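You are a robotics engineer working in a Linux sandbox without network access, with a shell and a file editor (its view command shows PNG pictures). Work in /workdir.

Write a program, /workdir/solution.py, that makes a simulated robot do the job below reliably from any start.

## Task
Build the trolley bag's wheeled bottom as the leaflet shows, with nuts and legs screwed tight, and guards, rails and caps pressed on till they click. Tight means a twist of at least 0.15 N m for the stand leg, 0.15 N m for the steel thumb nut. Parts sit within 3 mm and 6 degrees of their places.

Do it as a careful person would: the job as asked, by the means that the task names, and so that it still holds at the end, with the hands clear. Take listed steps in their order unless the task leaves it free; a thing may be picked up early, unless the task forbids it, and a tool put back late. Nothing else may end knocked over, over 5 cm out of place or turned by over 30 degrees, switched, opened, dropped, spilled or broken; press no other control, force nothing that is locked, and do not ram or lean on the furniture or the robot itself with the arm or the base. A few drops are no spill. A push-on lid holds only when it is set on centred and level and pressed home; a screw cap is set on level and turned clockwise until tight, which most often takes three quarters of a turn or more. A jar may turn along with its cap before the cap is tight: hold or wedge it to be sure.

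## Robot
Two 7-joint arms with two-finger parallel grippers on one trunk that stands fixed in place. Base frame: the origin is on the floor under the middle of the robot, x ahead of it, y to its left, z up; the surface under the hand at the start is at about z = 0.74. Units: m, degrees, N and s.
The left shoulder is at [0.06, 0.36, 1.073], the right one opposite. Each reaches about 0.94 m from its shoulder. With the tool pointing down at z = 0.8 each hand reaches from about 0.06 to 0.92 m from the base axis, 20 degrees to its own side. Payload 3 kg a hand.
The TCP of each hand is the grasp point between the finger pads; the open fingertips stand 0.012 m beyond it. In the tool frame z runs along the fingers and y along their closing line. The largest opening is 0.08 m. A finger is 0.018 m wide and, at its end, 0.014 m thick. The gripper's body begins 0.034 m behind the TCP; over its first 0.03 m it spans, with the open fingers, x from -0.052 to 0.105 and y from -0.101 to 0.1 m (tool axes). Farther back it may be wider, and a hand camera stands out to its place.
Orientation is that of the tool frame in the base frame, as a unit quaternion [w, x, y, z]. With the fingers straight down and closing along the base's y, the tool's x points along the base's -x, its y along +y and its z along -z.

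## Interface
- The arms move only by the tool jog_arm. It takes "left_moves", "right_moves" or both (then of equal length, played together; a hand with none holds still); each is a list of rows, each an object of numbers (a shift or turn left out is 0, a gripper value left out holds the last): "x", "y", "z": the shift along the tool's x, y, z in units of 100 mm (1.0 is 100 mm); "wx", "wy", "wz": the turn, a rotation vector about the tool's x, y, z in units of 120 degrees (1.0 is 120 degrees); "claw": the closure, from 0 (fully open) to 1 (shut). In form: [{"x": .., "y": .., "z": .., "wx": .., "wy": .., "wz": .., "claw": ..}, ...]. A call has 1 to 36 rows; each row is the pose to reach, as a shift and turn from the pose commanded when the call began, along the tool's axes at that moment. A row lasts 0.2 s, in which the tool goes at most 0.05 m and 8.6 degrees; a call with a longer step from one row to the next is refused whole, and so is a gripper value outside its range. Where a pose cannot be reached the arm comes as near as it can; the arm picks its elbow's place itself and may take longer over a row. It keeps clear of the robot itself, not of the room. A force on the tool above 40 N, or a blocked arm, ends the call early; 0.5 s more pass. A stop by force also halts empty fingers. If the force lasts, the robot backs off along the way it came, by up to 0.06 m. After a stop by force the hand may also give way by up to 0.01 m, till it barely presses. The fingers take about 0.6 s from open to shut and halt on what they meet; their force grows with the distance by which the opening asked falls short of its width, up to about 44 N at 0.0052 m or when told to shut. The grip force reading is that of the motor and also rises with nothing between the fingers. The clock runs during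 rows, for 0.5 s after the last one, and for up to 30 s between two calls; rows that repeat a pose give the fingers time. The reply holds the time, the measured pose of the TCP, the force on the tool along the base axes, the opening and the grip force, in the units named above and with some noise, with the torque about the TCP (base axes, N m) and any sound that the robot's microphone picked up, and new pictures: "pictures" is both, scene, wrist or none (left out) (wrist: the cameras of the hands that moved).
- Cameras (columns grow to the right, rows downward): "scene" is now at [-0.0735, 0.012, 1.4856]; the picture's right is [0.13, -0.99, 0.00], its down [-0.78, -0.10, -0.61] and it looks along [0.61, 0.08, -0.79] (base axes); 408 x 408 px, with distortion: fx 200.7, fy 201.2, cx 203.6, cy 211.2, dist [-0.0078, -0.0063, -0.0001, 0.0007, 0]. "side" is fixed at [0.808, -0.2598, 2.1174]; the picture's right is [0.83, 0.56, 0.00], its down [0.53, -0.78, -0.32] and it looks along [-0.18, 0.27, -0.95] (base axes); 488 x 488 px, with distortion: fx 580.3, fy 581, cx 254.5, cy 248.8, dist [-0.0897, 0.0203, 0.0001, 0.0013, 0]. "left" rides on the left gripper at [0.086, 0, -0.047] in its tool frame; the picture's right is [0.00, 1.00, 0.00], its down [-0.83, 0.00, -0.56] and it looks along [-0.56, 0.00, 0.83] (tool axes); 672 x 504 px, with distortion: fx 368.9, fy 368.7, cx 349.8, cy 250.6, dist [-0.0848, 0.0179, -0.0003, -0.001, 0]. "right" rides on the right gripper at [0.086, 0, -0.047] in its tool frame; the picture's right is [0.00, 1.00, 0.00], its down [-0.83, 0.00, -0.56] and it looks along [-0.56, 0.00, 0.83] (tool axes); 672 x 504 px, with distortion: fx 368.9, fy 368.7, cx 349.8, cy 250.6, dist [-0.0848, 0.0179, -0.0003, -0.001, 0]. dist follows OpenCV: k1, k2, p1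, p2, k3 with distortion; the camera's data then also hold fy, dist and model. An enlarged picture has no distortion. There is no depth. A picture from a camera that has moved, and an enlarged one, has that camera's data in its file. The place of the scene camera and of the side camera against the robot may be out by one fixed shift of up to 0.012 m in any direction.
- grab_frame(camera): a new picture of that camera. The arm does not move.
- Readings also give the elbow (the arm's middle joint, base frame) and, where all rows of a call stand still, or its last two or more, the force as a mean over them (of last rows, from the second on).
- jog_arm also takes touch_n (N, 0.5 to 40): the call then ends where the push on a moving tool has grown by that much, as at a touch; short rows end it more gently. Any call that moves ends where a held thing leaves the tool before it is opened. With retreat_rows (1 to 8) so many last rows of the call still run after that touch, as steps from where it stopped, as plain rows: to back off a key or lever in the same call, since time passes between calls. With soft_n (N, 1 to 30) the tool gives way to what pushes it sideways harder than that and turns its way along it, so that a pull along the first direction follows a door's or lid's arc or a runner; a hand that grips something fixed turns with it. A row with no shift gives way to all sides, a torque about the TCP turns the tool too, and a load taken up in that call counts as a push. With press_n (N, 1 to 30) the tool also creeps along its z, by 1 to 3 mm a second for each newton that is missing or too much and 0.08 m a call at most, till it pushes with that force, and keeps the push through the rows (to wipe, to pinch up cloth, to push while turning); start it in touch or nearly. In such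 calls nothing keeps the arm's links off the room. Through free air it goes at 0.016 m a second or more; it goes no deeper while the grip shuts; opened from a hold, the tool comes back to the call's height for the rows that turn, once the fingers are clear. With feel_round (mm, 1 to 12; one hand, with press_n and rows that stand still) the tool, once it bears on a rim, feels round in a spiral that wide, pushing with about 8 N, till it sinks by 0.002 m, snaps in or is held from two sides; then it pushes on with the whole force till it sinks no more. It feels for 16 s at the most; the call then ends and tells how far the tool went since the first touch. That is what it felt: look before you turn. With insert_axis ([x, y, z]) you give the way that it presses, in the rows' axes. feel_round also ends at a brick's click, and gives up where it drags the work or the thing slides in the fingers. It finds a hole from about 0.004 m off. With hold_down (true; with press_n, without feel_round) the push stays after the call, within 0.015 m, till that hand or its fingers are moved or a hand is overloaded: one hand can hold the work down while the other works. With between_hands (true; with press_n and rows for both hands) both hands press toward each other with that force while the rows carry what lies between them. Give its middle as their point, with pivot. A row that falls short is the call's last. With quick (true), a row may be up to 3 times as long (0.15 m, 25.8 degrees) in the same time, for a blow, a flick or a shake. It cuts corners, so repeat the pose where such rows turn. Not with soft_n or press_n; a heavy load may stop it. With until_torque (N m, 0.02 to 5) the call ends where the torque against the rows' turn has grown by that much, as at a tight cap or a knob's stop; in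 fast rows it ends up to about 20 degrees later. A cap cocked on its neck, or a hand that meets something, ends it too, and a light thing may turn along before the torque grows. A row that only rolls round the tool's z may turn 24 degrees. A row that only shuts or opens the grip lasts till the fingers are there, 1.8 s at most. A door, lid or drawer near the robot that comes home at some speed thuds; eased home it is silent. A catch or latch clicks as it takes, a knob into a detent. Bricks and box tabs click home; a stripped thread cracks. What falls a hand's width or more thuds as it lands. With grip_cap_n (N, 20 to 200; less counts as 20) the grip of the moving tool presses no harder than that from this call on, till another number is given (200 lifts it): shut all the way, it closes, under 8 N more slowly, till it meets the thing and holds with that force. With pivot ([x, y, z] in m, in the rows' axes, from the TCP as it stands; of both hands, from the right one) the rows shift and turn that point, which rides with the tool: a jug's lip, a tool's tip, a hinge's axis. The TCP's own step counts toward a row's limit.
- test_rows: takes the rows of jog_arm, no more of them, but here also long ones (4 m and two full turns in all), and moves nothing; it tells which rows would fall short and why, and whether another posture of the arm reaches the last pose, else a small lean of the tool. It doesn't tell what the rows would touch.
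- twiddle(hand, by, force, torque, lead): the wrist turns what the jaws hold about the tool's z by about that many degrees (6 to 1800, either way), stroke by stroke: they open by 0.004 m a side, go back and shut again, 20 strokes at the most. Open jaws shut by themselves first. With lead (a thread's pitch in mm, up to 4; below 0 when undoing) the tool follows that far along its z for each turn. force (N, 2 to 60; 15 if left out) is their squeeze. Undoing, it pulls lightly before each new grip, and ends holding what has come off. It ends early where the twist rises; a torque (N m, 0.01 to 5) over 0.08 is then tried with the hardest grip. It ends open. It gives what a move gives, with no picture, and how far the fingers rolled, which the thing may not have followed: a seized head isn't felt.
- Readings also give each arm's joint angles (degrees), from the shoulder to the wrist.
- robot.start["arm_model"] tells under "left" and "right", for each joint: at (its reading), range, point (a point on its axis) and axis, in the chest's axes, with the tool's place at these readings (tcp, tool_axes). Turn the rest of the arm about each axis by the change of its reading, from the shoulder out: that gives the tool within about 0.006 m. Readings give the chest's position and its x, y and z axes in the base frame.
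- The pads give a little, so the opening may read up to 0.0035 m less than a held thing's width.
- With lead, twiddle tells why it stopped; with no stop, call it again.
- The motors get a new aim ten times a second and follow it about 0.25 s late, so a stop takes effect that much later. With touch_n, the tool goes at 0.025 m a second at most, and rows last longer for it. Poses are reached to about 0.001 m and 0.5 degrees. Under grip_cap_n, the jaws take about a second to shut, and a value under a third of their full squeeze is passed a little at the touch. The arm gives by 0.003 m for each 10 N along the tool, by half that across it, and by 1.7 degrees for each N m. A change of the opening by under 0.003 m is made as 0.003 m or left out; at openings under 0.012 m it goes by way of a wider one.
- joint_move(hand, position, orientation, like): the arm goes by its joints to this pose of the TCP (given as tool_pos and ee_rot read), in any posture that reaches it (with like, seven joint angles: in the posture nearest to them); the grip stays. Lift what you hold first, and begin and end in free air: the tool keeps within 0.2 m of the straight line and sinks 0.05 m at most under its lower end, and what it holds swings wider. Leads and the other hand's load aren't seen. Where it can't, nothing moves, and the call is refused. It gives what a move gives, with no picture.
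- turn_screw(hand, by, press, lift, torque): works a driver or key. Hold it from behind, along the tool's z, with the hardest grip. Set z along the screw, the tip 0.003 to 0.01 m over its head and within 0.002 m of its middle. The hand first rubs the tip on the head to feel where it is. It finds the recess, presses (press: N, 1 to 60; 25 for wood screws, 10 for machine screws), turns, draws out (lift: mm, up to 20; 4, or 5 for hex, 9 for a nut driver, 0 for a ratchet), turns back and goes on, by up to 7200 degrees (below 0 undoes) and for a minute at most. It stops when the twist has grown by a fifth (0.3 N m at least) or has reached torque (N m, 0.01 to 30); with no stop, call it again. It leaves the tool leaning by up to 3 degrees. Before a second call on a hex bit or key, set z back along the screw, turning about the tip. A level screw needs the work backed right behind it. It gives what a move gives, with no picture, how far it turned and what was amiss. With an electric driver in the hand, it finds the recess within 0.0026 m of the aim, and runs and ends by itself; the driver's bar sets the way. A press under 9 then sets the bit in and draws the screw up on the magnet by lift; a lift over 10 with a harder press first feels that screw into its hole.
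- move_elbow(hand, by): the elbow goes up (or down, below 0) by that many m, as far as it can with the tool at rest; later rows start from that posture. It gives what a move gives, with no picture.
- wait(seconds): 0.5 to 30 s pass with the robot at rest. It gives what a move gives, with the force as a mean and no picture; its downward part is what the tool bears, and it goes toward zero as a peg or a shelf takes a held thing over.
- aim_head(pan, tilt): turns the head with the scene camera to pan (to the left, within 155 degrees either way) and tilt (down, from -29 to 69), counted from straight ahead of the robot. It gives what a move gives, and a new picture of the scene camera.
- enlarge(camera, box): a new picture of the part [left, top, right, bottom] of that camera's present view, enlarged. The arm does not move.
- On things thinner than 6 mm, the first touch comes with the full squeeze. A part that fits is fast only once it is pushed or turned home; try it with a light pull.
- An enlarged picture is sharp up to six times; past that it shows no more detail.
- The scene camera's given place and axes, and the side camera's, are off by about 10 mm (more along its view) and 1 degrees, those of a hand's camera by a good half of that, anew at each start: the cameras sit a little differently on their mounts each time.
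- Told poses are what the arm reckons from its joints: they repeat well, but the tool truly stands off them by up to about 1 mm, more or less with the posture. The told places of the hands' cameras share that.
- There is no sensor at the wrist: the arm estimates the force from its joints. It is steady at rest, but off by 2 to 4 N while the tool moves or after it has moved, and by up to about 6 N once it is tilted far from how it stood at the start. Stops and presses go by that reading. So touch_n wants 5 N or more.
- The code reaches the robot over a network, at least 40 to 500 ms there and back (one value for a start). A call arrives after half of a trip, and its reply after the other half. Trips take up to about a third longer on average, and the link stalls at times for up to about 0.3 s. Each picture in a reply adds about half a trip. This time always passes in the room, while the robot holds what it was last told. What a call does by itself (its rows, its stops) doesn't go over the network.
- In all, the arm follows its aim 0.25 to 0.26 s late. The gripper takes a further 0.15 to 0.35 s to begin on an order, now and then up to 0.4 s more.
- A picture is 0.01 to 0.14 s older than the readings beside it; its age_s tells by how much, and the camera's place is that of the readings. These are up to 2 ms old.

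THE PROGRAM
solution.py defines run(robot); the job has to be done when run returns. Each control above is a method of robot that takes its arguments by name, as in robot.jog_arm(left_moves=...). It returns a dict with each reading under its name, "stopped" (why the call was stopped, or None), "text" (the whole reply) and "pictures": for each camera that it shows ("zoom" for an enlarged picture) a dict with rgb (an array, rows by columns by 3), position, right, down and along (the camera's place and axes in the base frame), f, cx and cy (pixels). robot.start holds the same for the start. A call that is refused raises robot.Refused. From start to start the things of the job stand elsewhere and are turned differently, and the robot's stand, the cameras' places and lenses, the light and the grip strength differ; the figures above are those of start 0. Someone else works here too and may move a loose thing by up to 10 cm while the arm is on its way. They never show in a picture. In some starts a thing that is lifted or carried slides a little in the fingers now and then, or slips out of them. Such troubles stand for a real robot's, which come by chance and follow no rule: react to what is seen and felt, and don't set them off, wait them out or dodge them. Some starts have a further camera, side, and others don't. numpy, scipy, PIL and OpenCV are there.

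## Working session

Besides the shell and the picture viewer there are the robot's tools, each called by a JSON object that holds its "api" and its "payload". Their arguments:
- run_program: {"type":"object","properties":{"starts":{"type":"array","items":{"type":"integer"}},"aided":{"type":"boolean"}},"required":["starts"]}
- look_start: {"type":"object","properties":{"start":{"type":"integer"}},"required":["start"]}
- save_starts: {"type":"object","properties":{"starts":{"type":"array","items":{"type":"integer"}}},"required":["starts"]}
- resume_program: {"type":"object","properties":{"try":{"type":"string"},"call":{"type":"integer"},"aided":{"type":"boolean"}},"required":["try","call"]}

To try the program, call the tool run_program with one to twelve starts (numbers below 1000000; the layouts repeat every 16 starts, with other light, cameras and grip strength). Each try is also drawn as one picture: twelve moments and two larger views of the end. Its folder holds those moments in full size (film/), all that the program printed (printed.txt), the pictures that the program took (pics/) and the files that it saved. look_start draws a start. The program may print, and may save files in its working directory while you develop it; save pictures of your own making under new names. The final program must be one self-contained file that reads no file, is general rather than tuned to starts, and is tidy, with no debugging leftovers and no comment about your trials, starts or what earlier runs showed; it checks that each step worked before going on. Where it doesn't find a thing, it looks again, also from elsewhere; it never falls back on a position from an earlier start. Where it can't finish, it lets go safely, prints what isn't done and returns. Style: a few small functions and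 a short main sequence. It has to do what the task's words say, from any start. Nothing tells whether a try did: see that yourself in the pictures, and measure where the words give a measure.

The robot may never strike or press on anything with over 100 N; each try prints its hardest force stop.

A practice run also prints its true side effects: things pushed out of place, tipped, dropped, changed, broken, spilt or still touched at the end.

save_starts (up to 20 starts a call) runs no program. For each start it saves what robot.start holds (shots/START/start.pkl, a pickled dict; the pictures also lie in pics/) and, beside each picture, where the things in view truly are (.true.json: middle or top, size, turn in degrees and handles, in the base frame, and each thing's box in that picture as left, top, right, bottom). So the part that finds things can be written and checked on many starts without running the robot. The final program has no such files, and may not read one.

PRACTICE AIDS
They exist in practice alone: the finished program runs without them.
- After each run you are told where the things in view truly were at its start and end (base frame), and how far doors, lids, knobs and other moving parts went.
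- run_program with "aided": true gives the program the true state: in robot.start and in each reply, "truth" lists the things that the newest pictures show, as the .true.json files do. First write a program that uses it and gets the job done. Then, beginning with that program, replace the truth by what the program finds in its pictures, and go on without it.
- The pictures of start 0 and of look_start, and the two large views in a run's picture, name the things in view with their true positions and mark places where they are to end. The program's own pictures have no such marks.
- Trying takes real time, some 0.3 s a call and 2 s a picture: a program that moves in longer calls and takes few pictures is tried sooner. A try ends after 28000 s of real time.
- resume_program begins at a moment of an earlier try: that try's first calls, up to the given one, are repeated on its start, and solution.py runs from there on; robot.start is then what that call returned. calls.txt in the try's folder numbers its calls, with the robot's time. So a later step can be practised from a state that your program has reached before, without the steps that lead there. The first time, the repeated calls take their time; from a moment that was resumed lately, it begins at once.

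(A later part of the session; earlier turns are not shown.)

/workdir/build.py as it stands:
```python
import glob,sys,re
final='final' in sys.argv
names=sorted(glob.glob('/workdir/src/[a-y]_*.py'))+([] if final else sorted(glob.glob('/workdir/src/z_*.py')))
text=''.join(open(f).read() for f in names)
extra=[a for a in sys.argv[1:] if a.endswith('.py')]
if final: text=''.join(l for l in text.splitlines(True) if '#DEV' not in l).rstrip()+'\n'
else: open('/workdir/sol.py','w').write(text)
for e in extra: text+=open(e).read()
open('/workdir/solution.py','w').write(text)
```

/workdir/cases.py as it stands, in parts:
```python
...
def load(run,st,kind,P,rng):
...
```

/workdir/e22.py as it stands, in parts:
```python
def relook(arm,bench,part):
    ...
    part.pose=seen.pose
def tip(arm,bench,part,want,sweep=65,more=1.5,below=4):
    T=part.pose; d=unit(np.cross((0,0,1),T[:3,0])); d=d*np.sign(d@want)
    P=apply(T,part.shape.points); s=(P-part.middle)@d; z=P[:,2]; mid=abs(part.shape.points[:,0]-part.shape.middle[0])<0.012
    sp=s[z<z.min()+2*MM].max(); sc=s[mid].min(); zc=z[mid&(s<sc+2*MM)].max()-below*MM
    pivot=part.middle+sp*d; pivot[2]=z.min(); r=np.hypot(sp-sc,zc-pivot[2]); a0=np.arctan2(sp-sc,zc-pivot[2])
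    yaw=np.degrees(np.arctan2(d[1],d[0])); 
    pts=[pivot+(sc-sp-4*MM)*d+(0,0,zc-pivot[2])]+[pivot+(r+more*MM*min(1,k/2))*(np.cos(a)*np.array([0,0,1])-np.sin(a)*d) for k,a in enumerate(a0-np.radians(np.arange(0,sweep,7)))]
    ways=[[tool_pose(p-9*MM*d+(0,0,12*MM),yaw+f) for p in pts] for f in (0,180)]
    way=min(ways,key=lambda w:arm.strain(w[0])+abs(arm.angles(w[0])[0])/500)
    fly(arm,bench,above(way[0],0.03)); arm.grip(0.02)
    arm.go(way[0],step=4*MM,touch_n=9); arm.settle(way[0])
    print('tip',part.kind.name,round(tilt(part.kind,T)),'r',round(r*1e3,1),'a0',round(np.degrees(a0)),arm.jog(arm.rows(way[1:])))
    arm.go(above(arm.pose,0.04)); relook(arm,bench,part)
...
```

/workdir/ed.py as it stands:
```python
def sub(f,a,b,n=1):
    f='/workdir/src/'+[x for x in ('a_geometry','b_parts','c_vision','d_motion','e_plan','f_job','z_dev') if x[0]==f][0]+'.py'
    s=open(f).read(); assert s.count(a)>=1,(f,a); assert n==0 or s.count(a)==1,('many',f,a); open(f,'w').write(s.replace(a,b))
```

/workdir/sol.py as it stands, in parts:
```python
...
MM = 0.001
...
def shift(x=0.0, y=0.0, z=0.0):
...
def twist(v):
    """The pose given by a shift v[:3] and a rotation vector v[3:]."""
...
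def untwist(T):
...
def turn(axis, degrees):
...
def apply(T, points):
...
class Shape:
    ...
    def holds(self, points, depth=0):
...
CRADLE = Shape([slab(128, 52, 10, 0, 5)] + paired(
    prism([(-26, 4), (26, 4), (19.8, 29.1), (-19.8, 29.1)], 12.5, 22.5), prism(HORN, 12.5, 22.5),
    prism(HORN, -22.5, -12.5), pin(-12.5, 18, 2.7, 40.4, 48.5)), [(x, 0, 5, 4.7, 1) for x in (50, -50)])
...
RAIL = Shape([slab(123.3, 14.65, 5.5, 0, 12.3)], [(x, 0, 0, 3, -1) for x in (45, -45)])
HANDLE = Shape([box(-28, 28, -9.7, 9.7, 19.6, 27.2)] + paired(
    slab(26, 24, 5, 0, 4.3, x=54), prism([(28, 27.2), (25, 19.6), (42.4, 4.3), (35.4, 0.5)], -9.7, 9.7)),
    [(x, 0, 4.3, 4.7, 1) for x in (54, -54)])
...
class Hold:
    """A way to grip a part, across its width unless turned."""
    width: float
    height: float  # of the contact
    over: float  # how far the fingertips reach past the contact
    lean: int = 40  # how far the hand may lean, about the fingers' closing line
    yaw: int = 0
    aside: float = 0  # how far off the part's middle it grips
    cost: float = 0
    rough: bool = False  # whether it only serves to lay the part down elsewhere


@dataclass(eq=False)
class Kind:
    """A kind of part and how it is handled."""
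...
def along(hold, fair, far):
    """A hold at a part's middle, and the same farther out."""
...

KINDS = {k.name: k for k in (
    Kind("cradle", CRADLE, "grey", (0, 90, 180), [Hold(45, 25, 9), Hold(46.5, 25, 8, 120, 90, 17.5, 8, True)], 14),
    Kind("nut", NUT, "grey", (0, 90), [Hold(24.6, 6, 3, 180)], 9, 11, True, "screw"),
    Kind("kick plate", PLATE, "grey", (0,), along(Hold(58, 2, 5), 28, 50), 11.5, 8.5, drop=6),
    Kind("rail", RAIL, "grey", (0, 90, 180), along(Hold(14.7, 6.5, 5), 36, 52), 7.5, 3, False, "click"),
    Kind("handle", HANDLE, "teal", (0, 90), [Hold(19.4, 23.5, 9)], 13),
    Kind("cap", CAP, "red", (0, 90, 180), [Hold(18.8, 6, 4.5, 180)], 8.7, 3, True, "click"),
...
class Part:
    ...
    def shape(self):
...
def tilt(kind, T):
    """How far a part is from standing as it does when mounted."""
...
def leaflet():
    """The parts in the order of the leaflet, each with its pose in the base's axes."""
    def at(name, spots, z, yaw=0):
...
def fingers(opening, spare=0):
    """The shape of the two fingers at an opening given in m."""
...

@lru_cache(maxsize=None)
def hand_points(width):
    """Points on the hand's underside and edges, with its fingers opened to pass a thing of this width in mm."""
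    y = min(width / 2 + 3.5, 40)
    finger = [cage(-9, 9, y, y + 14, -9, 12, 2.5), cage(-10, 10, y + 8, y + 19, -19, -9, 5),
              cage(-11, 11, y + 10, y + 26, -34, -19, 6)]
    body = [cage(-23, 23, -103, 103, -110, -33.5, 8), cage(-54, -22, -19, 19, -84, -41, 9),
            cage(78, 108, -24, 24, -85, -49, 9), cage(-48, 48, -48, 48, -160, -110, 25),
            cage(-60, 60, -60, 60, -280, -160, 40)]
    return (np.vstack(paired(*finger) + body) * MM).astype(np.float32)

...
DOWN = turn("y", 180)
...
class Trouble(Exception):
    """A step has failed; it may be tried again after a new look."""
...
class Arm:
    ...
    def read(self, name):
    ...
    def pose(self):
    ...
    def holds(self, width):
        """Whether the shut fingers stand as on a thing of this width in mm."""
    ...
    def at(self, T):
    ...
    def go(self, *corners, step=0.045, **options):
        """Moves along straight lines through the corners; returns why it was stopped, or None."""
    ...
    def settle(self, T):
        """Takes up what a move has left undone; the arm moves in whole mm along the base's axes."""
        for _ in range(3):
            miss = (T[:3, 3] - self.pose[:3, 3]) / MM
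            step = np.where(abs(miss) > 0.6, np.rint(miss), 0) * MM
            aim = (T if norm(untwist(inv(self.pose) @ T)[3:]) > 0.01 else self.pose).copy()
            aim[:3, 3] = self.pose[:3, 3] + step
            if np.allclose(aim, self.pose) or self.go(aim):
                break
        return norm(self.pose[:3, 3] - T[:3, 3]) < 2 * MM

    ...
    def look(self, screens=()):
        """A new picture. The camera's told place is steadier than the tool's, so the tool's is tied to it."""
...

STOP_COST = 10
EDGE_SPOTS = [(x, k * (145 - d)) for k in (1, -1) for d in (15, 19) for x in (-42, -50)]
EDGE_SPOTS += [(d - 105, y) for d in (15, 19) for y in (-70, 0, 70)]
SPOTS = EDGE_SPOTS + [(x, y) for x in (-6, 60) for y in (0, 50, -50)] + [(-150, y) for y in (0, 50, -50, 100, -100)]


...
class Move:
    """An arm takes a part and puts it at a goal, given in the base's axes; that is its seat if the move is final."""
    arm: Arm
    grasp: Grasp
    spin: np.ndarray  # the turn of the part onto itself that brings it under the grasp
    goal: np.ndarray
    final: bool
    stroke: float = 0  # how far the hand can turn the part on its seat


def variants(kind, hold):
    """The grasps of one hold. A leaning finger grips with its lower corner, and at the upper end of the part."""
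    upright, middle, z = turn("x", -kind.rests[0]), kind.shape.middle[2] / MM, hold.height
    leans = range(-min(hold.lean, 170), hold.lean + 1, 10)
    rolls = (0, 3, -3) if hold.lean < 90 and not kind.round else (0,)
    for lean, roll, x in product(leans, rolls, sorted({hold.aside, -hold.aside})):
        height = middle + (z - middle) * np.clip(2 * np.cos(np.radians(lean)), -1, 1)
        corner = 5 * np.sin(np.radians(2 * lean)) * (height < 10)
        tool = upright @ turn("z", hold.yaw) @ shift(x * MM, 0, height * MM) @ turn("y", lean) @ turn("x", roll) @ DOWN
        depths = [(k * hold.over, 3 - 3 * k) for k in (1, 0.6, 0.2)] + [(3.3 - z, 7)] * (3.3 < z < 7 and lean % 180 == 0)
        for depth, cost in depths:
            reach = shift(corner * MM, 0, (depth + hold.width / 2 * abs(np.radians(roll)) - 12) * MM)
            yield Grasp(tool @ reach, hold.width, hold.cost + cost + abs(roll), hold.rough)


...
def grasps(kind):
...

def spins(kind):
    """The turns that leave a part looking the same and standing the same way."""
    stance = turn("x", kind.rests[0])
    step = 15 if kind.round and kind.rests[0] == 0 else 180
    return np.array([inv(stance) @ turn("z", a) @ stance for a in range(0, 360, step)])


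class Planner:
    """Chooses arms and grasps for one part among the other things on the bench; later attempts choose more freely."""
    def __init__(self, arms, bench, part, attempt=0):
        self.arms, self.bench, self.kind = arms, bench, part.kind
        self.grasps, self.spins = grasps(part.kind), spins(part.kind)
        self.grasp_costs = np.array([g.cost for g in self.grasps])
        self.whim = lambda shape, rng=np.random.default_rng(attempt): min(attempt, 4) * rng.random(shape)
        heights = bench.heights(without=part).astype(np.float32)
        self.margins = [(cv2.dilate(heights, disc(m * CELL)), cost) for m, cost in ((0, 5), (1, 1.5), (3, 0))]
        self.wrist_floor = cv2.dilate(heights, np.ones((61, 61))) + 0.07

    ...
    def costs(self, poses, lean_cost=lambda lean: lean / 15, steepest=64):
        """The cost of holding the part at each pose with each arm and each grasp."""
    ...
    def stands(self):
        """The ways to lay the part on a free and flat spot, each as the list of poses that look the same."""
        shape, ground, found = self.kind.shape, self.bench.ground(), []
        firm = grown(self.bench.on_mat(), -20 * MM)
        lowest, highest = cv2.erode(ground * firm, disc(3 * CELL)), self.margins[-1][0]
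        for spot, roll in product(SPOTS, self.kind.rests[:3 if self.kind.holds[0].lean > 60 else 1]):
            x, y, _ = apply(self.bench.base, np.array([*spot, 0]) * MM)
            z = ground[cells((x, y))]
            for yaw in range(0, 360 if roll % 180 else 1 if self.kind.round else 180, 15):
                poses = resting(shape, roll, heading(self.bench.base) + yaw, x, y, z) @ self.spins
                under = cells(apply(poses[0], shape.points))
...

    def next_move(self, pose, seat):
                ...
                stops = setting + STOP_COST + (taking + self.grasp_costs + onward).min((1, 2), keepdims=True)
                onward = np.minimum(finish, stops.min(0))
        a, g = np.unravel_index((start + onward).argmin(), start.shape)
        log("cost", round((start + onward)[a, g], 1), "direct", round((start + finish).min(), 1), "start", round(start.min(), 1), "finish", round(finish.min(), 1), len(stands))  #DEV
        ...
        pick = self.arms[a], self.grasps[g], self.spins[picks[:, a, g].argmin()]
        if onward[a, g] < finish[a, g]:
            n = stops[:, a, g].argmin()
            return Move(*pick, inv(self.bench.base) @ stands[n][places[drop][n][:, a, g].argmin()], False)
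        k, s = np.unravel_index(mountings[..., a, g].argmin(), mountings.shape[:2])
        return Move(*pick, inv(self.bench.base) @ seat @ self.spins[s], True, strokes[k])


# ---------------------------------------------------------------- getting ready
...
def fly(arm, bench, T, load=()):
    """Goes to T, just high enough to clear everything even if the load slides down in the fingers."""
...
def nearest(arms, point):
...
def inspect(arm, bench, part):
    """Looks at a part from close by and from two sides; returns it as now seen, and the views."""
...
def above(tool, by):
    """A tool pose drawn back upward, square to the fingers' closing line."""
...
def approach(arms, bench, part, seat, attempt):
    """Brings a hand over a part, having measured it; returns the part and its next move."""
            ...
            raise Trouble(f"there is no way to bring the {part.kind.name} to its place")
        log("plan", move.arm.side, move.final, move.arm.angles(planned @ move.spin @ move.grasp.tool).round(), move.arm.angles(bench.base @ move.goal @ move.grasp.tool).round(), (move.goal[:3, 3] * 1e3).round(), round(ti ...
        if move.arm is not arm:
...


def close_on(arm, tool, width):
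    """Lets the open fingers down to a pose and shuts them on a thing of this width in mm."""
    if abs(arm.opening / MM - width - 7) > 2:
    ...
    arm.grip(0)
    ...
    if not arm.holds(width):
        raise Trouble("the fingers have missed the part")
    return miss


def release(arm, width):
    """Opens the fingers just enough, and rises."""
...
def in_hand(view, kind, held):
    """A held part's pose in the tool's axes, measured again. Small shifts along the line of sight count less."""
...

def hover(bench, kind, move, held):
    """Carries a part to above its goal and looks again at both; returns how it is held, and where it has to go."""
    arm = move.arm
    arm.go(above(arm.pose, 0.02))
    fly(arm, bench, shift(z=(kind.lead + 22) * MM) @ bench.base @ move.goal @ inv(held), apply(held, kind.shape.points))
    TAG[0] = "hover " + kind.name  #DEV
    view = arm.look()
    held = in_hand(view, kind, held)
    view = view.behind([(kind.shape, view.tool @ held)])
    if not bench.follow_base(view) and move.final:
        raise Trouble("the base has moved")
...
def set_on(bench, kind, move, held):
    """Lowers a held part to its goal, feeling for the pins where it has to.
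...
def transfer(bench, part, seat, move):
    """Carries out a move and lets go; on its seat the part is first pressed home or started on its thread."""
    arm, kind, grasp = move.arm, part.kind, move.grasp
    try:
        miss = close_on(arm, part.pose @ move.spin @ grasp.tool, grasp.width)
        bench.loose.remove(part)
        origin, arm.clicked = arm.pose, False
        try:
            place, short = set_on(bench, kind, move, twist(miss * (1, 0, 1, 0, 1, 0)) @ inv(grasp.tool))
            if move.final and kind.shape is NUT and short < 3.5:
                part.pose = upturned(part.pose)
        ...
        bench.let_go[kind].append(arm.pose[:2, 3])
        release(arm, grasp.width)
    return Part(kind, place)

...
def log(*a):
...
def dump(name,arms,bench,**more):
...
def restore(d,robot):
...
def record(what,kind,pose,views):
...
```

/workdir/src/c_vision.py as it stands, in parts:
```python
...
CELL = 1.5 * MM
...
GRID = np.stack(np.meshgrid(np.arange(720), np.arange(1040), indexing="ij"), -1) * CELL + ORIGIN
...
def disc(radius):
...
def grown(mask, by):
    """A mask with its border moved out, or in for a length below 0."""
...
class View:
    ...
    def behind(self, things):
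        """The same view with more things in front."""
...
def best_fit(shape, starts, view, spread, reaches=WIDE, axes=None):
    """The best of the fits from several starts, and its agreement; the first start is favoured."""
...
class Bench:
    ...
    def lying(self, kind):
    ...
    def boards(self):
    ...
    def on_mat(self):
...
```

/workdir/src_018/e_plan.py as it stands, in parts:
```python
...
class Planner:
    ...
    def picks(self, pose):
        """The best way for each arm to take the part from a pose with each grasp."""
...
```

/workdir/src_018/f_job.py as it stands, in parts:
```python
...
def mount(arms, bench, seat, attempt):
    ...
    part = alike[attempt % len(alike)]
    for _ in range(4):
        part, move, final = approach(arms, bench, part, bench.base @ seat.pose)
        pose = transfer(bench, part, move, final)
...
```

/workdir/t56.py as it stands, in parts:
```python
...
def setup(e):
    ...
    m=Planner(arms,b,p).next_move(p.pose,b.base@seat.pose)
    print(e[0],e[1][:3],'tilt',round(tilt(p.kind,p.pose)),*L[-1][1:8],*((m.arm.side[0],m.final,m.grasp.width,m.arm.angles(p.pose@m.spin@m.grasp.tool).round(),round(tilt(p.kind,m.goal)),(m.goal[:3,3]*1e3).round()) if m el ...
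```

```bash
cd /workdir && cat > t59.py <<'E'
from cases import *
from t56 import setup
import sys
for e in pickle.load(open('poses.pkl','rb')):
    if str(e[0]) not in sys.argv[1:]: continue
    arms,b,p,seat=setup(e); P=Planner(arms,b,p); picks=P.costs(p.pose@P.spins); start=picks.min((0,1))
    st=P.stands(); poses=np.concatenate(st); C=P.costs(poses).min((0,1))
    def d(g):
        t=P.grasps[g].tool; return (P.grasps[g].width,round(float(np.degrees(np.arctan2(t[1,2],-t[2,2])))),*(t[:3,3]*1e3).round().astype(int).tolist())
    print(e[0],len(st),'start',[d(g) for g in np.flatnonzero(start<np.inf)])
    print('set',[d(g) for g in np.flatnonzero(C<np.inf) if P.grasps[g].rough and abs(d(g)[1])>25])
E
python3 t59.py 12 14
```

```text
12 9 start [(46.5, 120, 0, -21, 22), (46.5, 120, 0, -24, 20), (46.5, 120, 0, -27, 18), (46.5, 110, 0, -21, 22), (46.5, 110, 0, -24, 21), (46.5, 110, 0, -27, 20), (46.5, 110, 0, 8, 20), (46.5, 100, 0, -21, 23), (46.5, 100, 0, -25, 23), (46.5, 100, 0, -28, 22), (46.5, 100, 0, 7, 22), (46.5, 90, 0, -22, 24), (46.5, 90, 0, -25, 24), (46.5, 90, 0, -28, 24), (46.5, 90, 0, 7, 24), (46.5, 80, 0, -21, 25), (46.5, 80, 0, -25, 26), (46.5, 80, 0, -28, 26), (46.5, 70, 0, -21, 26), (46.5, 70, 0, -24, 27), (46.5, 70, 0, -27, 28), (46.5, 60, 0, -27, 30), (46.5, -70, 0, 21, 26), (46.5, -70, 0, 24, 27), (46.5, -70, 0, 27, 28), (46.5, -80, 0, 21, 25), (46.5, -80, 0, 25, 26), (46.5, -80, 0, 28, 26), (46.5, -90, 0, -7, 24), (46.5, -90, 0, 22, 24), (46.5, -90, 0, 25, 24), (46.5, -90, 0, 28, 24), (46.5, -100, 0, -7, 22), (46.5, -100, 0, 21, 23), (46.5, -100, 0, 25, 23), (46.5, -100, 0, 28, 22), (46.5, -110, 0, -8, 20), (46.5, -110, 0, 21, 22), (46.5, -110, 0, 24, 21), (46.5, -110, 0, 27, 20), (46.5, -120, 0, 21, 22), (46.5, -120, 0, 24, 20), (46.5, -120, 0, 27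, 18)]
set [(46.5, 50, 0, -21, 28), (46.5, 50, 0, -23, 30), (46.5, 50, 0, -25, 32), (46.5, 40, 0, -20, 28), (46.5, 40, 0, -22, 31), (46.5, 40, 0, -24, 33), (46.5, 40, 0, 13, 31), (46.5, 40, 0, 11, 33), (46.5, 30, 0, -20, 28), (46.5, 30, 0, -21, 31), (46.5, 30, 0, -23, 34), (46.5, 30, 0, 16, 28), (46.5, 30, 0, 14, 31), (46.5, 30, 0, 12, 34), (46.5, -30, 0, -16, 28), (46.5, -30, 0, -14, 31), (46.5, -30, 0, -12, 34), (46.5, -30, 0, 20, 28), (46.5, -30, 0, 21, 31), (46.5, -30, 0, 23, 34), (46.5, -40, 0, -15, 28), (46.5, -40, 0, -13, 31), (46.5, -40, 0, -11, 33), (46.5, -40, 0, 20, 28), (46.5, -40, 0, 22, 31), (46.5, -40, 0, 24, 33), (46.5, -50, 0, -14, 28), (46.5, -50, 0, -12, 30), (46.5, -50, 0, -10, 32), (46.5, -50, 0, 21, 28), (46.5, -50, 0, 23, 30), (46.5, -50, 0, 25, 32), (46.5, -60, 0, -14, 27), (46.5, -60, 0, -11, 29), (46.5, -60, 0, -8, 30), (46.5, -60, 0, 21, 27), (46.5, -60, 0, 24, 29), (46.5, -60, 0, 27, 30)]
14 8 start [(46.5, 120, 0, -21, 22), (46.5, 120, 0, -24, 20), (46.5, 120, 0, -27, 18), (46.5, 110, 0, -21, 22), (46.5, 110, 0, -24, 21), (46.5, 110, 0, -27, 20), (46.5, 110, 0, 8, 20), (46.5, 100, 0, -21, 23), (46.5, 100, 0, -25, 23), (46.5, 100, 0, -28, 22), (46.5, 100, 0, 10, 23), (46.5, 100, 0, 7, 22), (46.5, 90, 0, -22, 24), (46.5, 90, 0, -25, 24), (46.5, 90, 0, -28, 24), (46.5, 90, 0, 10, 24), (46.5, 90, 0, 7, 24), (46.5, 80, 0, -21, 25), (46.5, 80, 0, -25, 26), (46.5, 80, 0, -28, 26), (46.5, 80, 0, 7, 26), (46.5, 70, 0, -21, 26), (46.5, 70, 0, -24, 27), (46.5, 70, 0, -27, 28), (46.5, 70, 0, 8, 28), (46.5, -70, 0, 21, 26), (46.5, -70, 0, 24, 27), (46.5, -70, 0, 27, 28), (46.5, -80, 0, 21, 25), (46.5, -80, 0, 25, 26), (46.5, -80, 0, 28, 26), (46.5, -90, 0, -10, 24), (46.5, -90, 0, -7, 24), (46.5, -90, 0, 22, 24), (46.5, -90, 0, 25, 24), (46.5, -90, 0, 28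, 24), (46.5, -100, 0, 21, 23), (46.5, -100, 0, 25, 23), (46.5, -100, 0, 28, 22), (46.5, -110, 0, 21, 22), (46.5, -110, 0, 24, 21), (46.5, -110, 0, 27, 20), (46.5, -120, 0, 21, 22), (46.5, -120, 0, 24, 20), (46.5, -120, 0, 27, 18)]
set [(46.5, 50, 0, -21, 28), (46.5, 50, 0, -23, 30), (46.5, 50, 0, -25, 32), (46.5, 40, 0, -20, 28), (46.5, 40, 0, -22, 31), (46.5, 40, 0, -24, 33), (46.5, 40, 0, 13, 31), (46.5, 40, 0, 11, 33), (46.5, 30, 0, -20, 28), (46.5, 30, 0, -21, 31), (46.5, 30, 0, -23, 34), (46.5, 30, 0, 16, 28), (46.5, 30, 0, 14, 31), (46.5, 30, 0, 12, 34), (46.5, -30, 0, -16, 28), (46.5, -30, 0, -14, 31), (46.5, -30, 0, -12, 34), (46.5, -30, 0, 20, 28), (46.5, -30, 0, 21, 31), (46.5, -30, 0, 23, 34), (46.5, -40, 0, -15, 28), (46.5, -40, 0, -13, 31), (46.5, -40, 0, -11, 33), (46.5, -40, 0, 20, 28), (46.5, -40, 0, 22, 31), (46.5, -40, 0, 24, 33), (46.5, -50, 0, -14, 28), (46.5, -50, 0, -12, 30), (46.5, -50, 0, -10, 32), (46.5, -50, 0, 21, 28), (46.5, -50, 0, 23, 30), (46.5, -50, 0, 25, 32), (46.5, -60, 0, -14, 27), (46.5, -60, 0, -11, 29), (46.5, -60, 0, -8, 30), (46.5, -60, 0, 21, 27), (46.5, -60, 0, 24, 29), (46.5, -60, 0, 27, 30)]
```

```bash
cd /workdir && cp -r src src_026 && python3 - <<'E'
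from ed import sub
sub('b',"""    rough: bool = False  # whether it only serves to lay the part down elsewhere
""","""    rough: bool = False  # whether it only serves to lay the part down elsewhere
    side: int = 0  # how far round the part's length the hand stands from its top
""")
sub('b','''KINDS = {k.name: k for k in (
    Kind("cradle", CRADLE, "grey", (0, 90, 180), [Hold(45, 25, 9), Hold(46.5, 25, 8, 120, 90, 17.5, 8, True)], 14),''','''def at_end(width, height, over, aside, side):
    """A hold by which a part that has fallen over is passed from hand to hand."""
    return Hold(width, height, over, 20, 0, aside, 8, True, side)


KINDS = {k.name: k for k in (
    Kind("cradle", CRADLE, "grey", (0, 90, 180), [
        Hold(45, 25, 9), Hold(46.5, 25, 8, 120, 90, 17.5, 8, True), at_end(52, 2.5, 1.6, 48, 0),
        at_end(5, 2.5, -8, 50, 90), at_end(52, 2.5, 5, 48, 180)], 14),''')
sub('b','''    Kind("rail", RAIL, "grey", (0, 90, 180), along(Hold(14.7, 6.5, 5), 36, 52), 7.5, 3, False, "click"),
    Kind("handle", HANDLE, "teal", (0, 90), [Hold(19.4, 23.5, 9)], 13),''','''    Kind("rail", RAIL, "grey", (0, 90, 180), [
        *along(Hold(14.7, 6.5, 5), 36, 52), at_end(12.3, 6.1, 5.5, 48, 90), at_end(14.7, 6, 4.5, 48, 180)], 7.5, 3, False, "click"),
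    Kind("handle", HANDLE, "teal", (0, 90), [Hold(19.4, 23.5, 9), at_end(19.4, 23.5, 9, 17, 0), at_end(4.3, 2.1, 4, 57, 90)], 13),''')
sub('e','''STOP_COST = 10
''','''STOP_COST, RELAY_COST = 10, 20
''')
sub('e','''    stroke: float = 0  # how far the hand can turn the part on its seat
''','''    stroke: float = 0  # how far the hand can turn the part on its seat
    relay: Grasp = None  # the grasp with which the other hand takes the part over on the way
''')
sub('e','''    for lean, roll, x in product(leans, rolls, sorted({hold.aside, -hold.aside})):''','''    for lean, roll, x, side in product(leans, rolls, {hold.aside, -hold.aside}, {hold.side, -hold.side % 360}):''')
sub('e','''        tool = upright @ turn("z", hold.yaw) @ shift(x * MM, 0, height * MM) @ turn("y", lean) @ turn("x", roll) @ DOWN
''','''        contact = upright @ turn("z", hold.yaw) @ shift(x * MM, 0, height * MM)
        tool = contact @ turn("x", side) @ turn("y", lean) @ turn("x", roll) @ DOWN
''')
sub('e','''def spins(kind):''','''@lru_cache(maxsize=None)
def relays(kind):
    """The cost of passing a part from each grasp to each other; the hands stand crosswise, one beside the other."""
    x, axes = np.array([g.tool[0, 3] for g in grasps(kind)]), np.array([g.tool[:3, 2] for g in grasps(kind)])
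    square = abs(axes[:, 0]) < 0.01
    crosswise = np.outer(square, square) & (abs(axes @ axes.T) < 0.01) & (abs(x[:, None] - x) > 0.07)
    return np.where(crosswise, RELAY_COST + np.array([g.cost for g in grasps(kind)]), np.inf)


def spins(kind):''')
sub('e','''        self.margins = [(cv2.dilate(heights, disc(m * CELL)), cost) for m, cost in ((0, 5), (1, 1.5), (3, 0))]
''','''        self.margins = [(cv2.erode(heights, disc(CELL)), 25)]
        self.margins += [(cv2.dilate(heights, disc(m * CELL)), cost) for m, cost in ((0, 5), (1, 1.5), (3, 0))]
''')
sub('e','''product(SPOTS, self.kind.rests[:3 if self.kind.holds[0].lean > 60 else 1]):''','''product(SPOTS, [roll for roll in self.kind.rests if roll % 90 == 0]):''')
sub('e','''                onward = np.minimum(finish, stops.min(0))
''','''                passings = relays(self.kind) + stops.min(0)[::-1, None]
                onward = np.min([finish, stops.min(0), passings.min(2)], 0)
''')
sub('e','''            for _ in range(3):
                stops =''','''            for _ in range(4):
                stops =''')
sub('e','''        if onward[a, g] < finish[a, g]:
            n = stops[:, a, g].argmin()
            return Move(*pick, inv(self.bench.base) @ stands[n][places[drop][n][:, a, g].argmin()], False)
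''','''        if onward[a, g] < finish[a, g]:
            passed = onward[a, g] < stops[:, a, g].min()
            a, g = (1 - a, passings[a, g].argmin()) if passed else (a, g)
            n = stops[:, a, g].argmin()
            goal = inv(self.bench.base) @ stands[n][places[drop][n][:, a, g].argmin()]
            return Move(*pick, goal, False, relay=self.grasps[g] if passed else None)
''')
sub('f','''def hover(bench, kind, move, held):
    """Carries a part to above its goal and looks again at both; returns how it is held, and where it has to go."""
    arm = move.arm
    arm.go(above(arm.pose, 0.02))
    fly(arm, bench, shift(z=(kind.lead + 22) * MM) @ bench.base @ move.goal @ inv(held), apply(held, kind.shape.points))
    TAG[0] = "hover " + kind.name  #DEV
    view = arm.look()
    held = in_hand(view, kind, held)
    view = view.behind([(kind.shape, view.tool @ held)])
''','''def carry(arm, bench, kind, held, pose):
    """Carries a part to a pose and looks at it there; returns how it is then held, and the view."""
    arm.go(above(arm.pose, 0.02))
    fly(arm, bench, pose @ inv(held), apply(held, kind.shape.points))
    TAG[0] = "hover " + kind.name  #DEV
    view = arm.look()
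    return in_hand(view, kind, held), view


def hand_over(bench, kind, move, held):
    """Passes a held part to the other hand, to which the move then belongs; returns how that hand holds it."""
    giver, taker, meeting = move.arm, move.arm.other, shift(0.5, 0, 0.94)
    meeting[:3, :3] = Rotation.align_vectors([(0, -arm.sign, -1) for arm in (giver, taker)],
                                             [g.tool[:3, 2] for g in (move.grasp, move.relay)])[0].as_matrix()
    held, view = carry(giver, bench, kind, held, meeting)
    pose = view.tool @ held
    try:
        taker.go(*(above(pose @ move.relay.tool, by) for by in (0.16, 0.05)))
        view = taker.look([(fingers(giver.opening), view.tool)])
        pose, share = best_fit(kind.shape, [pose], view, (3, 3, 3, 2, 2, 2))
        record("relay", kind, pose, [view])  #DEV
        log("relay", (untwist(inv(pose) @ giver.pose @ held) * (1e3, 1e3, 1e3, 57, 57, 57)).round(1), round(share, 2))  #DEV
        if share < 0.35 or not taker.at(above(pose @ move.relay.tool, 0.05)):
            raise Trouble(f"the other hand does not get at the {kind.name}")
        held = close_on(taker, pose @ move.relay.tool, move.relay.width) @ inv(move.relay.tool)
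        move.arm, move.grasp = taker, move.relay
    finally:
        release(move.arm.other, 45)
        move.arm.other.go(above(move.arm.other.pose, 0.13))
    return held


def hover(bench, kind, move, held):
    """Carries a part to above its goal and looks again at both; returns how it is held, and where it has to go."""
    held, view = carry(move.arm, bench, kind, held, shift(z=(kind.lead + 22) * MM) @ bench.base @ move.goal)
    view = view.behind([(kind.shape, view.tool @ held)])
''')
sub('f','''    """Lets the open fingers down to a pose and shuts them on a thing of this width in mm."""''','''    """Lets the open fingers down to a pose and shuts them on a thing of this width in mm; returns how they miss it."""''')
sub('f','''        raise Trouble("the fingers have missed the part")
    return miss
''','''        raise Trouble("the fingers have missed the part")
    return twist(miss * (1, 0, 1, 0, 1, 0))
''')
sub('f','''    arm, kind, grasp = move.arm, part.kind, move.grasp
    try:
        miss = close_on(arm, part.pose @ move.spin @ grasp.tool, grasp.width)
        bench.loose.remove(part)
        origin, arm.clicked = arm.pose, False
        try:
            place, short = set_on(bench, kind, move, twist(miss * (1, 0, 1, 0, 1, 0)) @ inv(grasp.tool))
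''','''    arm, kind = move.arm, part.kind
    try:
        held = close_on(arm, part.pose @ move.spin @ move.grasp.tool, move.grasp.width) @ inv(move.grasp.tool)
        bench.loose.remove(part)
        origin, arm.clicked = arm.pose, False
        try:
            if move.relay:
                held = hand_over(bench, kind, move, held)
                arm, part.pose = move.arm, bench.base @ move.goal
                origin, arm.clicked = part.pose @ move.grasp.tool, False
            place, short = set_on(bench, kind, move, held)
''')
sub('f','''        release(arm, grasp.width)
    return Part(kind, place)''','''        release(arm, move.grasp.width)
    return Part(kind, place)''')
sub('f','''move.grasp.cost, move.stroke)  #DEV''','''move.grasp.cost, move.stroke, bool(move.relay))  #DEV''')
E
sed -i 's/(m.goal\[:3,3\]\*1e3).round()) if m/(m.goal[:3,3]*1e3).round(),m.relay and m.relay.width) if m/' t56.py; python3 build.py && python3 t56.py
```

```text
0 ('4', 4, 'nut') tilt 30 4.4 direct 4.4 start 0.5 finish 1.9 r True 24.6 [ 43. -30.   0.] 0 [  87. -108.    5.] None 0
1 ('4', 7, 'rail') tilt 12 2.0 direct 2.0 start 0.8 finish 0.6 r True 14.7 [ 91. -12.  -1.] 0 [80.  0.  4.] None 2
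2 ('8', 11, 'cap') tilt 127 34.4 direct inf start 2.3 finish 0.4 l False 18.8 [-80. -18.  12.] 90 [-1. -3.  9.] None 4
3 ('8', 19, 'guard') tilt 28 12.0 direct 12.0 start 4.8 finish 0.3 l True 72 [-92. -28.   0.] 0 [  37. -108.   42.] None 1
4 ('9', 17, 'wheel') tilt 38 16.7 direct 16.7 start 4.8 finish 0.3 l True 54 [-70.   8.  -0.] 0 [  37. -108.   35.] None 3
5 ('18', 6, 'kick plate') tilt 20 2.3 direct 2.3 start 0.6 finish 0.5 r True 58 [ 88. -20.  -0.] 0 [62.  0.  0.] None 1
6 ('9', 0, 'cradle') tilt 33 9.3 direct 9.3 start 6.8 finish 0.2 l True 45 [  6.  -9. -34.] 0 [ 37. 108.   0.] None 1
7 ('13', 0, 'cradle') tilt 43 21.8 direct inf start 8.8 finish 0.2 r False 46.5 [ 90. -33.   1.] 0 [ -6. -50.   0.] None 3
8 ('17', 0, 'cradle') tilt 27 13.3 direct 13.3 start 7.1 finish 0.2 l True 45 [-72.  -7.   1.] 0 [ 37. 108.   0.] None 1
9 ('18', 0, 'cradle') tilt 46 22.1 direct inf start 8.7 finish 0.2 l False 46.5 [-90. -26.  -0.] 0 [-6. 50.  0.] None 3
10 ('19', 0, 'cradle') tilt 53 23.2 direct inf start 9.1 finish 0.2 l False 46.5 [-101.   32.   -7.] 0 [-6.  0.  0.] None 3
11 ('23', 0, 'cradle') tilt 49 22.8 direct inf start 8.8 finish 0.1 l False 46.5 [-90.  29.  -0.] 0 [-6.  0.  0.] None 3
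12 ('0', 0, 'cradle') tilt 95 43.9 direct inf start 8.4 finish 0.1 l False 5 [-1. -0. -5.] 90 [  0. -73.  26.] None 3
13 ('4', 0, 'cradle') tilt 90 26.4 direct inf start 8.7 finish 0.2 l False 46.5 [-92. -30.   0.] 0 [-6.  0.  0.] None 3
14 ('6', 0, 'cradle') tilt 95 44.3 direct inf start 8.3 finish 0.1 l False 5 [ 3.  0. -5.] 90 [-6. 26. 26.] None 3
15 ('9', 5, 'nut') tilt 0 1.9 direct 1.9 start 0.0 finish 1.9 r True 24.6 [19. -0.  0.] 0 [ -13. -108.    5.] None 0
16 ('13', 5, 'nut') tilt 0 1.9 direct 1.9 start 0.0 finish 1.9 r True 24.6 [13. -0.  0.] 0 [ -13. -108.    5.] None 0
18 ('21', 8, 'rail') tilt 0 53.7 direct inf start 38.9 finish 1.9 r False 14.7 [90. 20.  0.] 0 [-150.  100.  -28.] None 4
19 ('23', 8, 'rail') tilt 179 96.9 direct inf start 9.5 finish 2.1 l False 14.7 [-96.  -1.  -0.] 90 [-156.   -0.  -20.] 12.3 3
20 ('0', 9, 'handle') tilt 16 16.3 direct 16.3 start 9.0 finish 0.2 r True 19.4 [100. -26.  -1.] 0 [-58.   0.   0.] None 1
21 ('18', 5, 'nut') tilt 89 20.6 direct inf start 0.4 finish 1.9 r False 24.6 [70. 49. -0.] 0 [-50. 126.   0.] None 3
22 ('6', 8, 'rail') tilt 162 101.2 direct inf start 10.4 finish 2.1 r False 14.7 [101. -17.  -7.] 90 [-10. -54.   7.] 12.3 3
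23 ('8', 5, 'nut') tilt 0 42.2 direct 42.2 start 27.6 finish 5.5 l True 24.6 [-89.  10.   0.] 0 [ -13. -108.    5.] None 0
24 ('9', 6, 'kick plate') tilt 0 inf direct inf start inf finish 17.9 1
25 ('0', 18, 'guard') tilt 0 36.2 direct inf start 15.3 finish 0.1 l False 72 [-91.  -0.   0.] 0 [-6.  0.  0.] None 3
26 ('23', 19, 'guard') tilt 6 inf direct inf start 15.5 finish 0.2 3
27 ('19', 13, 'collar') tilt 90 19.8 direct 19.8 start 0.9 finish 0.0 l True 35.4 [-121.   50.   -0.] 0 [ -76. -108.    0.] None 2
28 ('18', 14, 'leg') tilt 93 21.6 direct inf start 0.2 finish 1.9 r False 26.6 [135. -33.   0.] 0 [ -42. -126.    0.] None 2
```

```bash
cd /workdir && ls runs/024_start34/film | head -20; python3 - <<'E'
from cases import *
for r in ('024_start34','024_start39','024_start41','025_start23'):
    arms,b=restore(pickle.load(open(f'runs/{r}/state_19.pkl','rb')),R)
    m=GRID[b.on_mat()]-b.base[:2,3]; print(r,'mat',(m.min(0)*1e3).round(),(m.max(0)*1e3).round(),[( ((GRID[x]-b.base[:2,3]).min(0)*1e3).round(),((GRID[x]-b.base[:2,3]).max(0)*1e3).round()) for x in b.boards()])
E
```

```text
00_0s.png
01_54s.png
02_162s.png
03_259s.png
04_426s.png
05_664s.png
06_1017s.png
07_1260s.png
08_1556s.png
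09_1918s.png
10_2623s.png
11_2993s.png
024_start34 mat [-198. -517.] [422. 513.] [(array([-166., -411.]), array([ 156., -165.])), (array([-166.,  162.]), array([156., 425.]))]
024_start39 mat [-203. -515.] [411. 503.] [(array([-174., -415.]), array([ 150., -173.])), (array([-173.,  158.]), array([150., 418.]))]
024_start41 mat [-202. -521.] [417. 509.] [(array([-172., -416.]), array([ 153., -170.])), (array([-172.,  155.]), array([153., 419.]))]
025_start23 mat [-198. -515.] [525. 514.] [(array([-166., -409.]), array([ 156., -169.])), (array([-168.,  152.]), array([158., 430.])), (array([239., 254.]), array([450., 512.]))]
```

View /workdir/runs/024_start34/film.png

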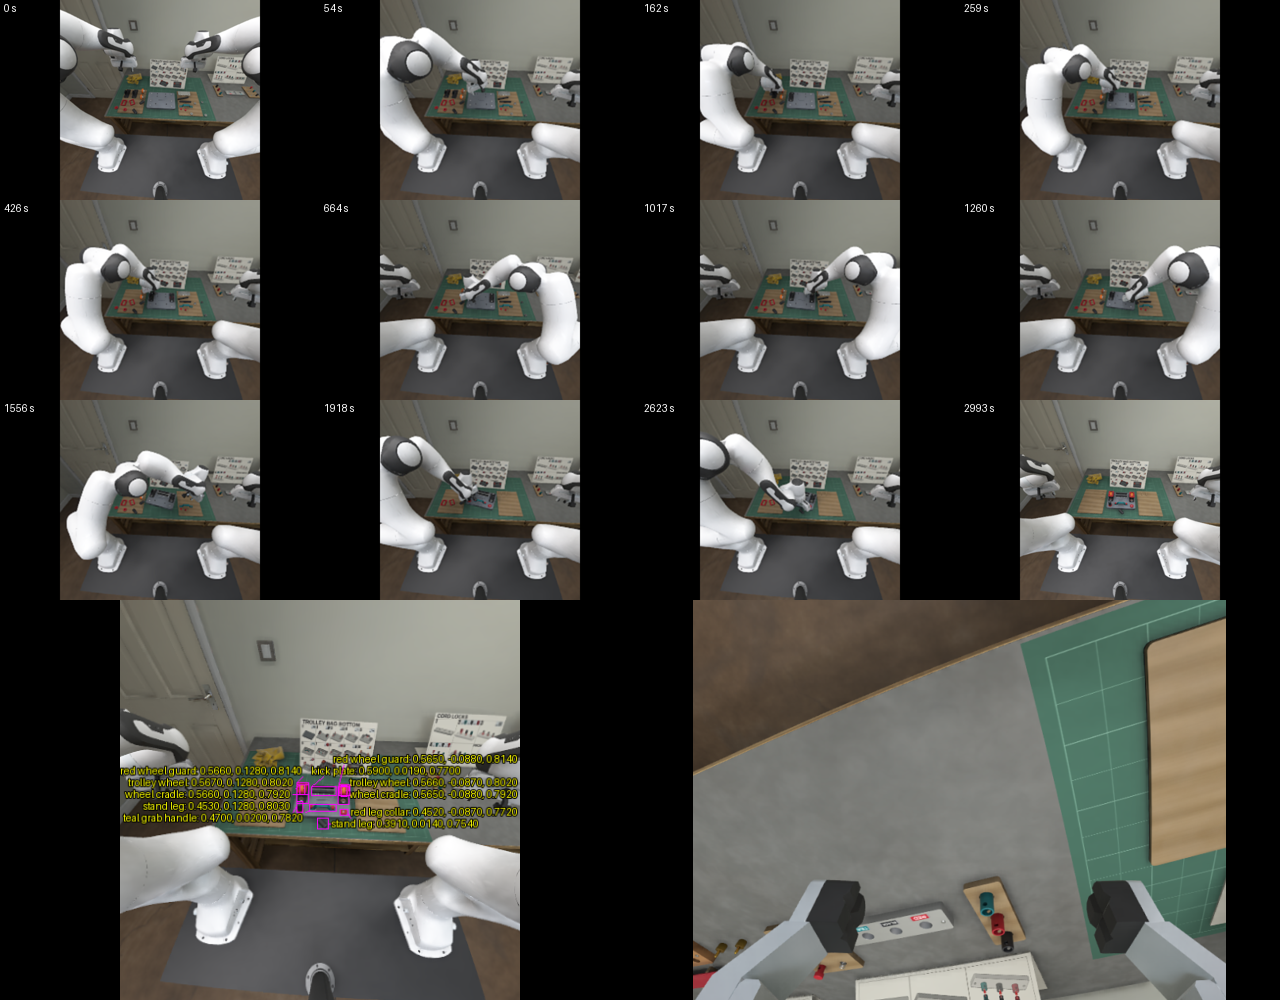

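```bash
cd /workdir && python3 - <<'E'
from ed import sub
sub('e','''[(-150, y) for y in (0, 50, -50, 100, -100)]
''','''[(-148, y) for y in (0, 50, -50, 100, -100)]
SPOTS += [(-100, y) for y in (225, -225, 310, -310)]
''')
sub('e','grown(self.bench.on_mat(), -20 * MM)','grown(self.bench.on_mat(), -12 * MM)')
s=open('e22.py').read()
s=s[:s.index('def tip(')]
s+='''
def topple(arms,bench,part,side):
    """by relay, lay the part down the wrong way"""
    arm=nearest(arms,part.middle); part,views=inspect(arm,bench,part); P=Planner(arms,bench,part)
    start=P.costs(part.pose@P.spins); st=P.stands(); st=[s for s in st if abs(tilt(part.kind,s[0])-side)<5]
    poses=np.concatenate(st); C=P.costs(poses)
    tot=start.min(0)[:,:,None]+P.grasp_costs[None,:,None]+relays(part.kind)+C.min(0)[::-1,None]
    a,g,g2=np.unravel_index(tot.argmin(),tot.shape); print('topple',part.kind.name,side,round(tot.min(),1))
    move=Move(arms[a],P.grasps[g],P.spins[start[:,a,g].argmin()],inv(bench.base)@poses[C[:,1-a,g2].argmin()],False,relay=P.grasps[g2])
    fly(move.arm,bench,above(part.pose@move.spin@move.grasp.tool,0.05))
    p=transfer(bench,part,None,move); bench.loose.append(p); relook(move.arm,bench,p); return p
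def run(robot):
    d=_pk.load(open('/workdir/runs/024_start34/state_0.pkl','rb')); arms,bench=restore(d,robot); todo=leaflet()
    for name,sides,seat in (('cradle',(90,),0),('handle',(90,),9),('rail',(90,180),7)):
        try:
            p=bench.lying(KINDS[name])[0]
            for side in sides: p=topple(arms,bench,p,side)
            dump(name,arms,bench)
            for _ in range(6):
                p,move=approach(arms,bench,p,todo[seat],0)
                if move.final and name=='rail': break
                p=transfer(bench,p,todo[seat],move); print(name,'moved',move.final,bool(move.relay),move.grasp.width)
                if move.final: bench.mounted.append(todo[seat]); print(bench.base[:3,3],move.arm.pose[:3,3]); break
                bench.loose.append(p)
        except Trouble as e: print('TROUBLE',name,e)
'''
open('e24.py','w').write(s)
E
python3 build.py e24.py && python3 t56.py 12 26
```

```text
12 ('0', 0, 'cradle') tilt 95 43.9 direct inf start 8.4 finish 0.1 l False 5 [-1. -0. -5.] 90 [  0. -73.  26.] None 4
26 ('23', 19, 'guard') tilt 6 29.5 direct inf start 15.5 finish 0.2 l False 52 [  2. -26.   0.] 0 [-100. -310.  -20.] None 6
```

{"api": "resume_program", "payload": {"try": "024_start34", "call": 33, "aided": true}}

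```text
start 34: the program ran to its end; ended at 657 s after 248 calls; force stops 0; side effects: none; picture: runs/028_start34/film.png
truly, at the start (base frame, m): wheel cradle middle [0.615, 0.408, 0.772], turned -90.0 degrees; trolley wheel middle [0.64, 0.232, 0.776], turned 8.0 degrees; red leg collar middle [0.421, 0.472, 0.744], turned -130.0 degrees; wheel cradle middle [0.615, 0.32, 0.772], turned -90.0 degrees; trolley wheel middle [0.55, 0.232, 0.776], turned 8.0 degrees; red leg collar middle [0.398, 0.373, 0.752], turned -150.0 degrees; kick plate middle [0.645, -0.235, 0.758], turned -90.0 degrees; teal grab handle middle [0.469, -0.235, 0.762], turned -90.0 degrees; steel thumb nut middle [0.377, -0.411, 0.746], turned 2.0 degrees; steel thumb nut middle [0.381, -0.275, 0.754], turned 153.0 degrees; steel thumb nut middle [0.508, -0.333, 0.754], turned 143.0 degrees; steel thumb nut middle [0.535, -0.414, 0.746], turned 50.0 degrees; red wheel guard middle [0.482, 0.408, 0.752], turned -90.0 degrees; red wheel guard middle [0.491, 0.324, 0.752], turned 115.0 degrees; stand leg middle [0.489, 0.218, 0.762], turned -42.0 degrees; stand leg middle [0.377, 0.268, 0.762], turned -136.0 degrees
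truly, at the end (base frame, m): wheel cradle middle [0.565, 0.128, 0.792], turned 90.0 degrees; trolley wheel middle [0.64, 0.232, 0.776], turned 14.0 degrees; red leg collar middle [0.421, 0.472, 0.744], turned -130.0 degrees; wheel cradle middle [0.615, 0.32, 0.772], turned -90.0 degrees; trolley wheel middle [0.55, 0.232, 0.776], turned 14.0 degrees; red leg collar middle [0.398, 0.373, 0.752], turned -150.0 degrees; kick plate middle [0.645, -0.235, 0.758], turned -90.0 degrees; teal grab handle middle [0.471, 0.019, 0.782], turned -90.0 degrees; steel thumb nut middle [0.377, -0.411, 0.746], turned 2.0 degrees; steel thumb nut middle [0.381, -0.275, 0.754], turned 153.0 degrees; steel thumb nut middle [0.508, -0.333, 0.754], turned 143.0 degrees; steel thumb nut middle [0.535, -0.414, 0.746], turned 50.0 degrees; red wheel guard middle [0.482, 0.408, 0.752], turned -90.0 degrees; red wheel guard middle [0.491, 0.324, 0.752], turned 115.0 degrees; stand leg middle [0.487, 0.216, 0.761], turned -123.0 degrees; stand leg middle [0.378, 0.267, 0.762], turned -66.0 degrees
topple cradle 90 36.0
  -> cradle [ 3. -2. -2.] tilt 95 yaw 43 0.68 pic 6
cradle moved False False 46.5
cradle moved True False 45
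[0.53045905 0.02000647 0.7677    ] [0.56718873 0.12813487 0.8309875 ]
topple handle 90 36.3
  -> handle [ 2.  0. -1.] tilt 96 yaw -135 0.67 pic 21
handle moved False True 19.4
handle moved True False 19.4
[0.53010313 0.01919923 0.7677    ] [0.47275685 0.01993069 0.82833014]
topple rail 90 36.9
TROUBLE rail the rail does not go down to its place
```

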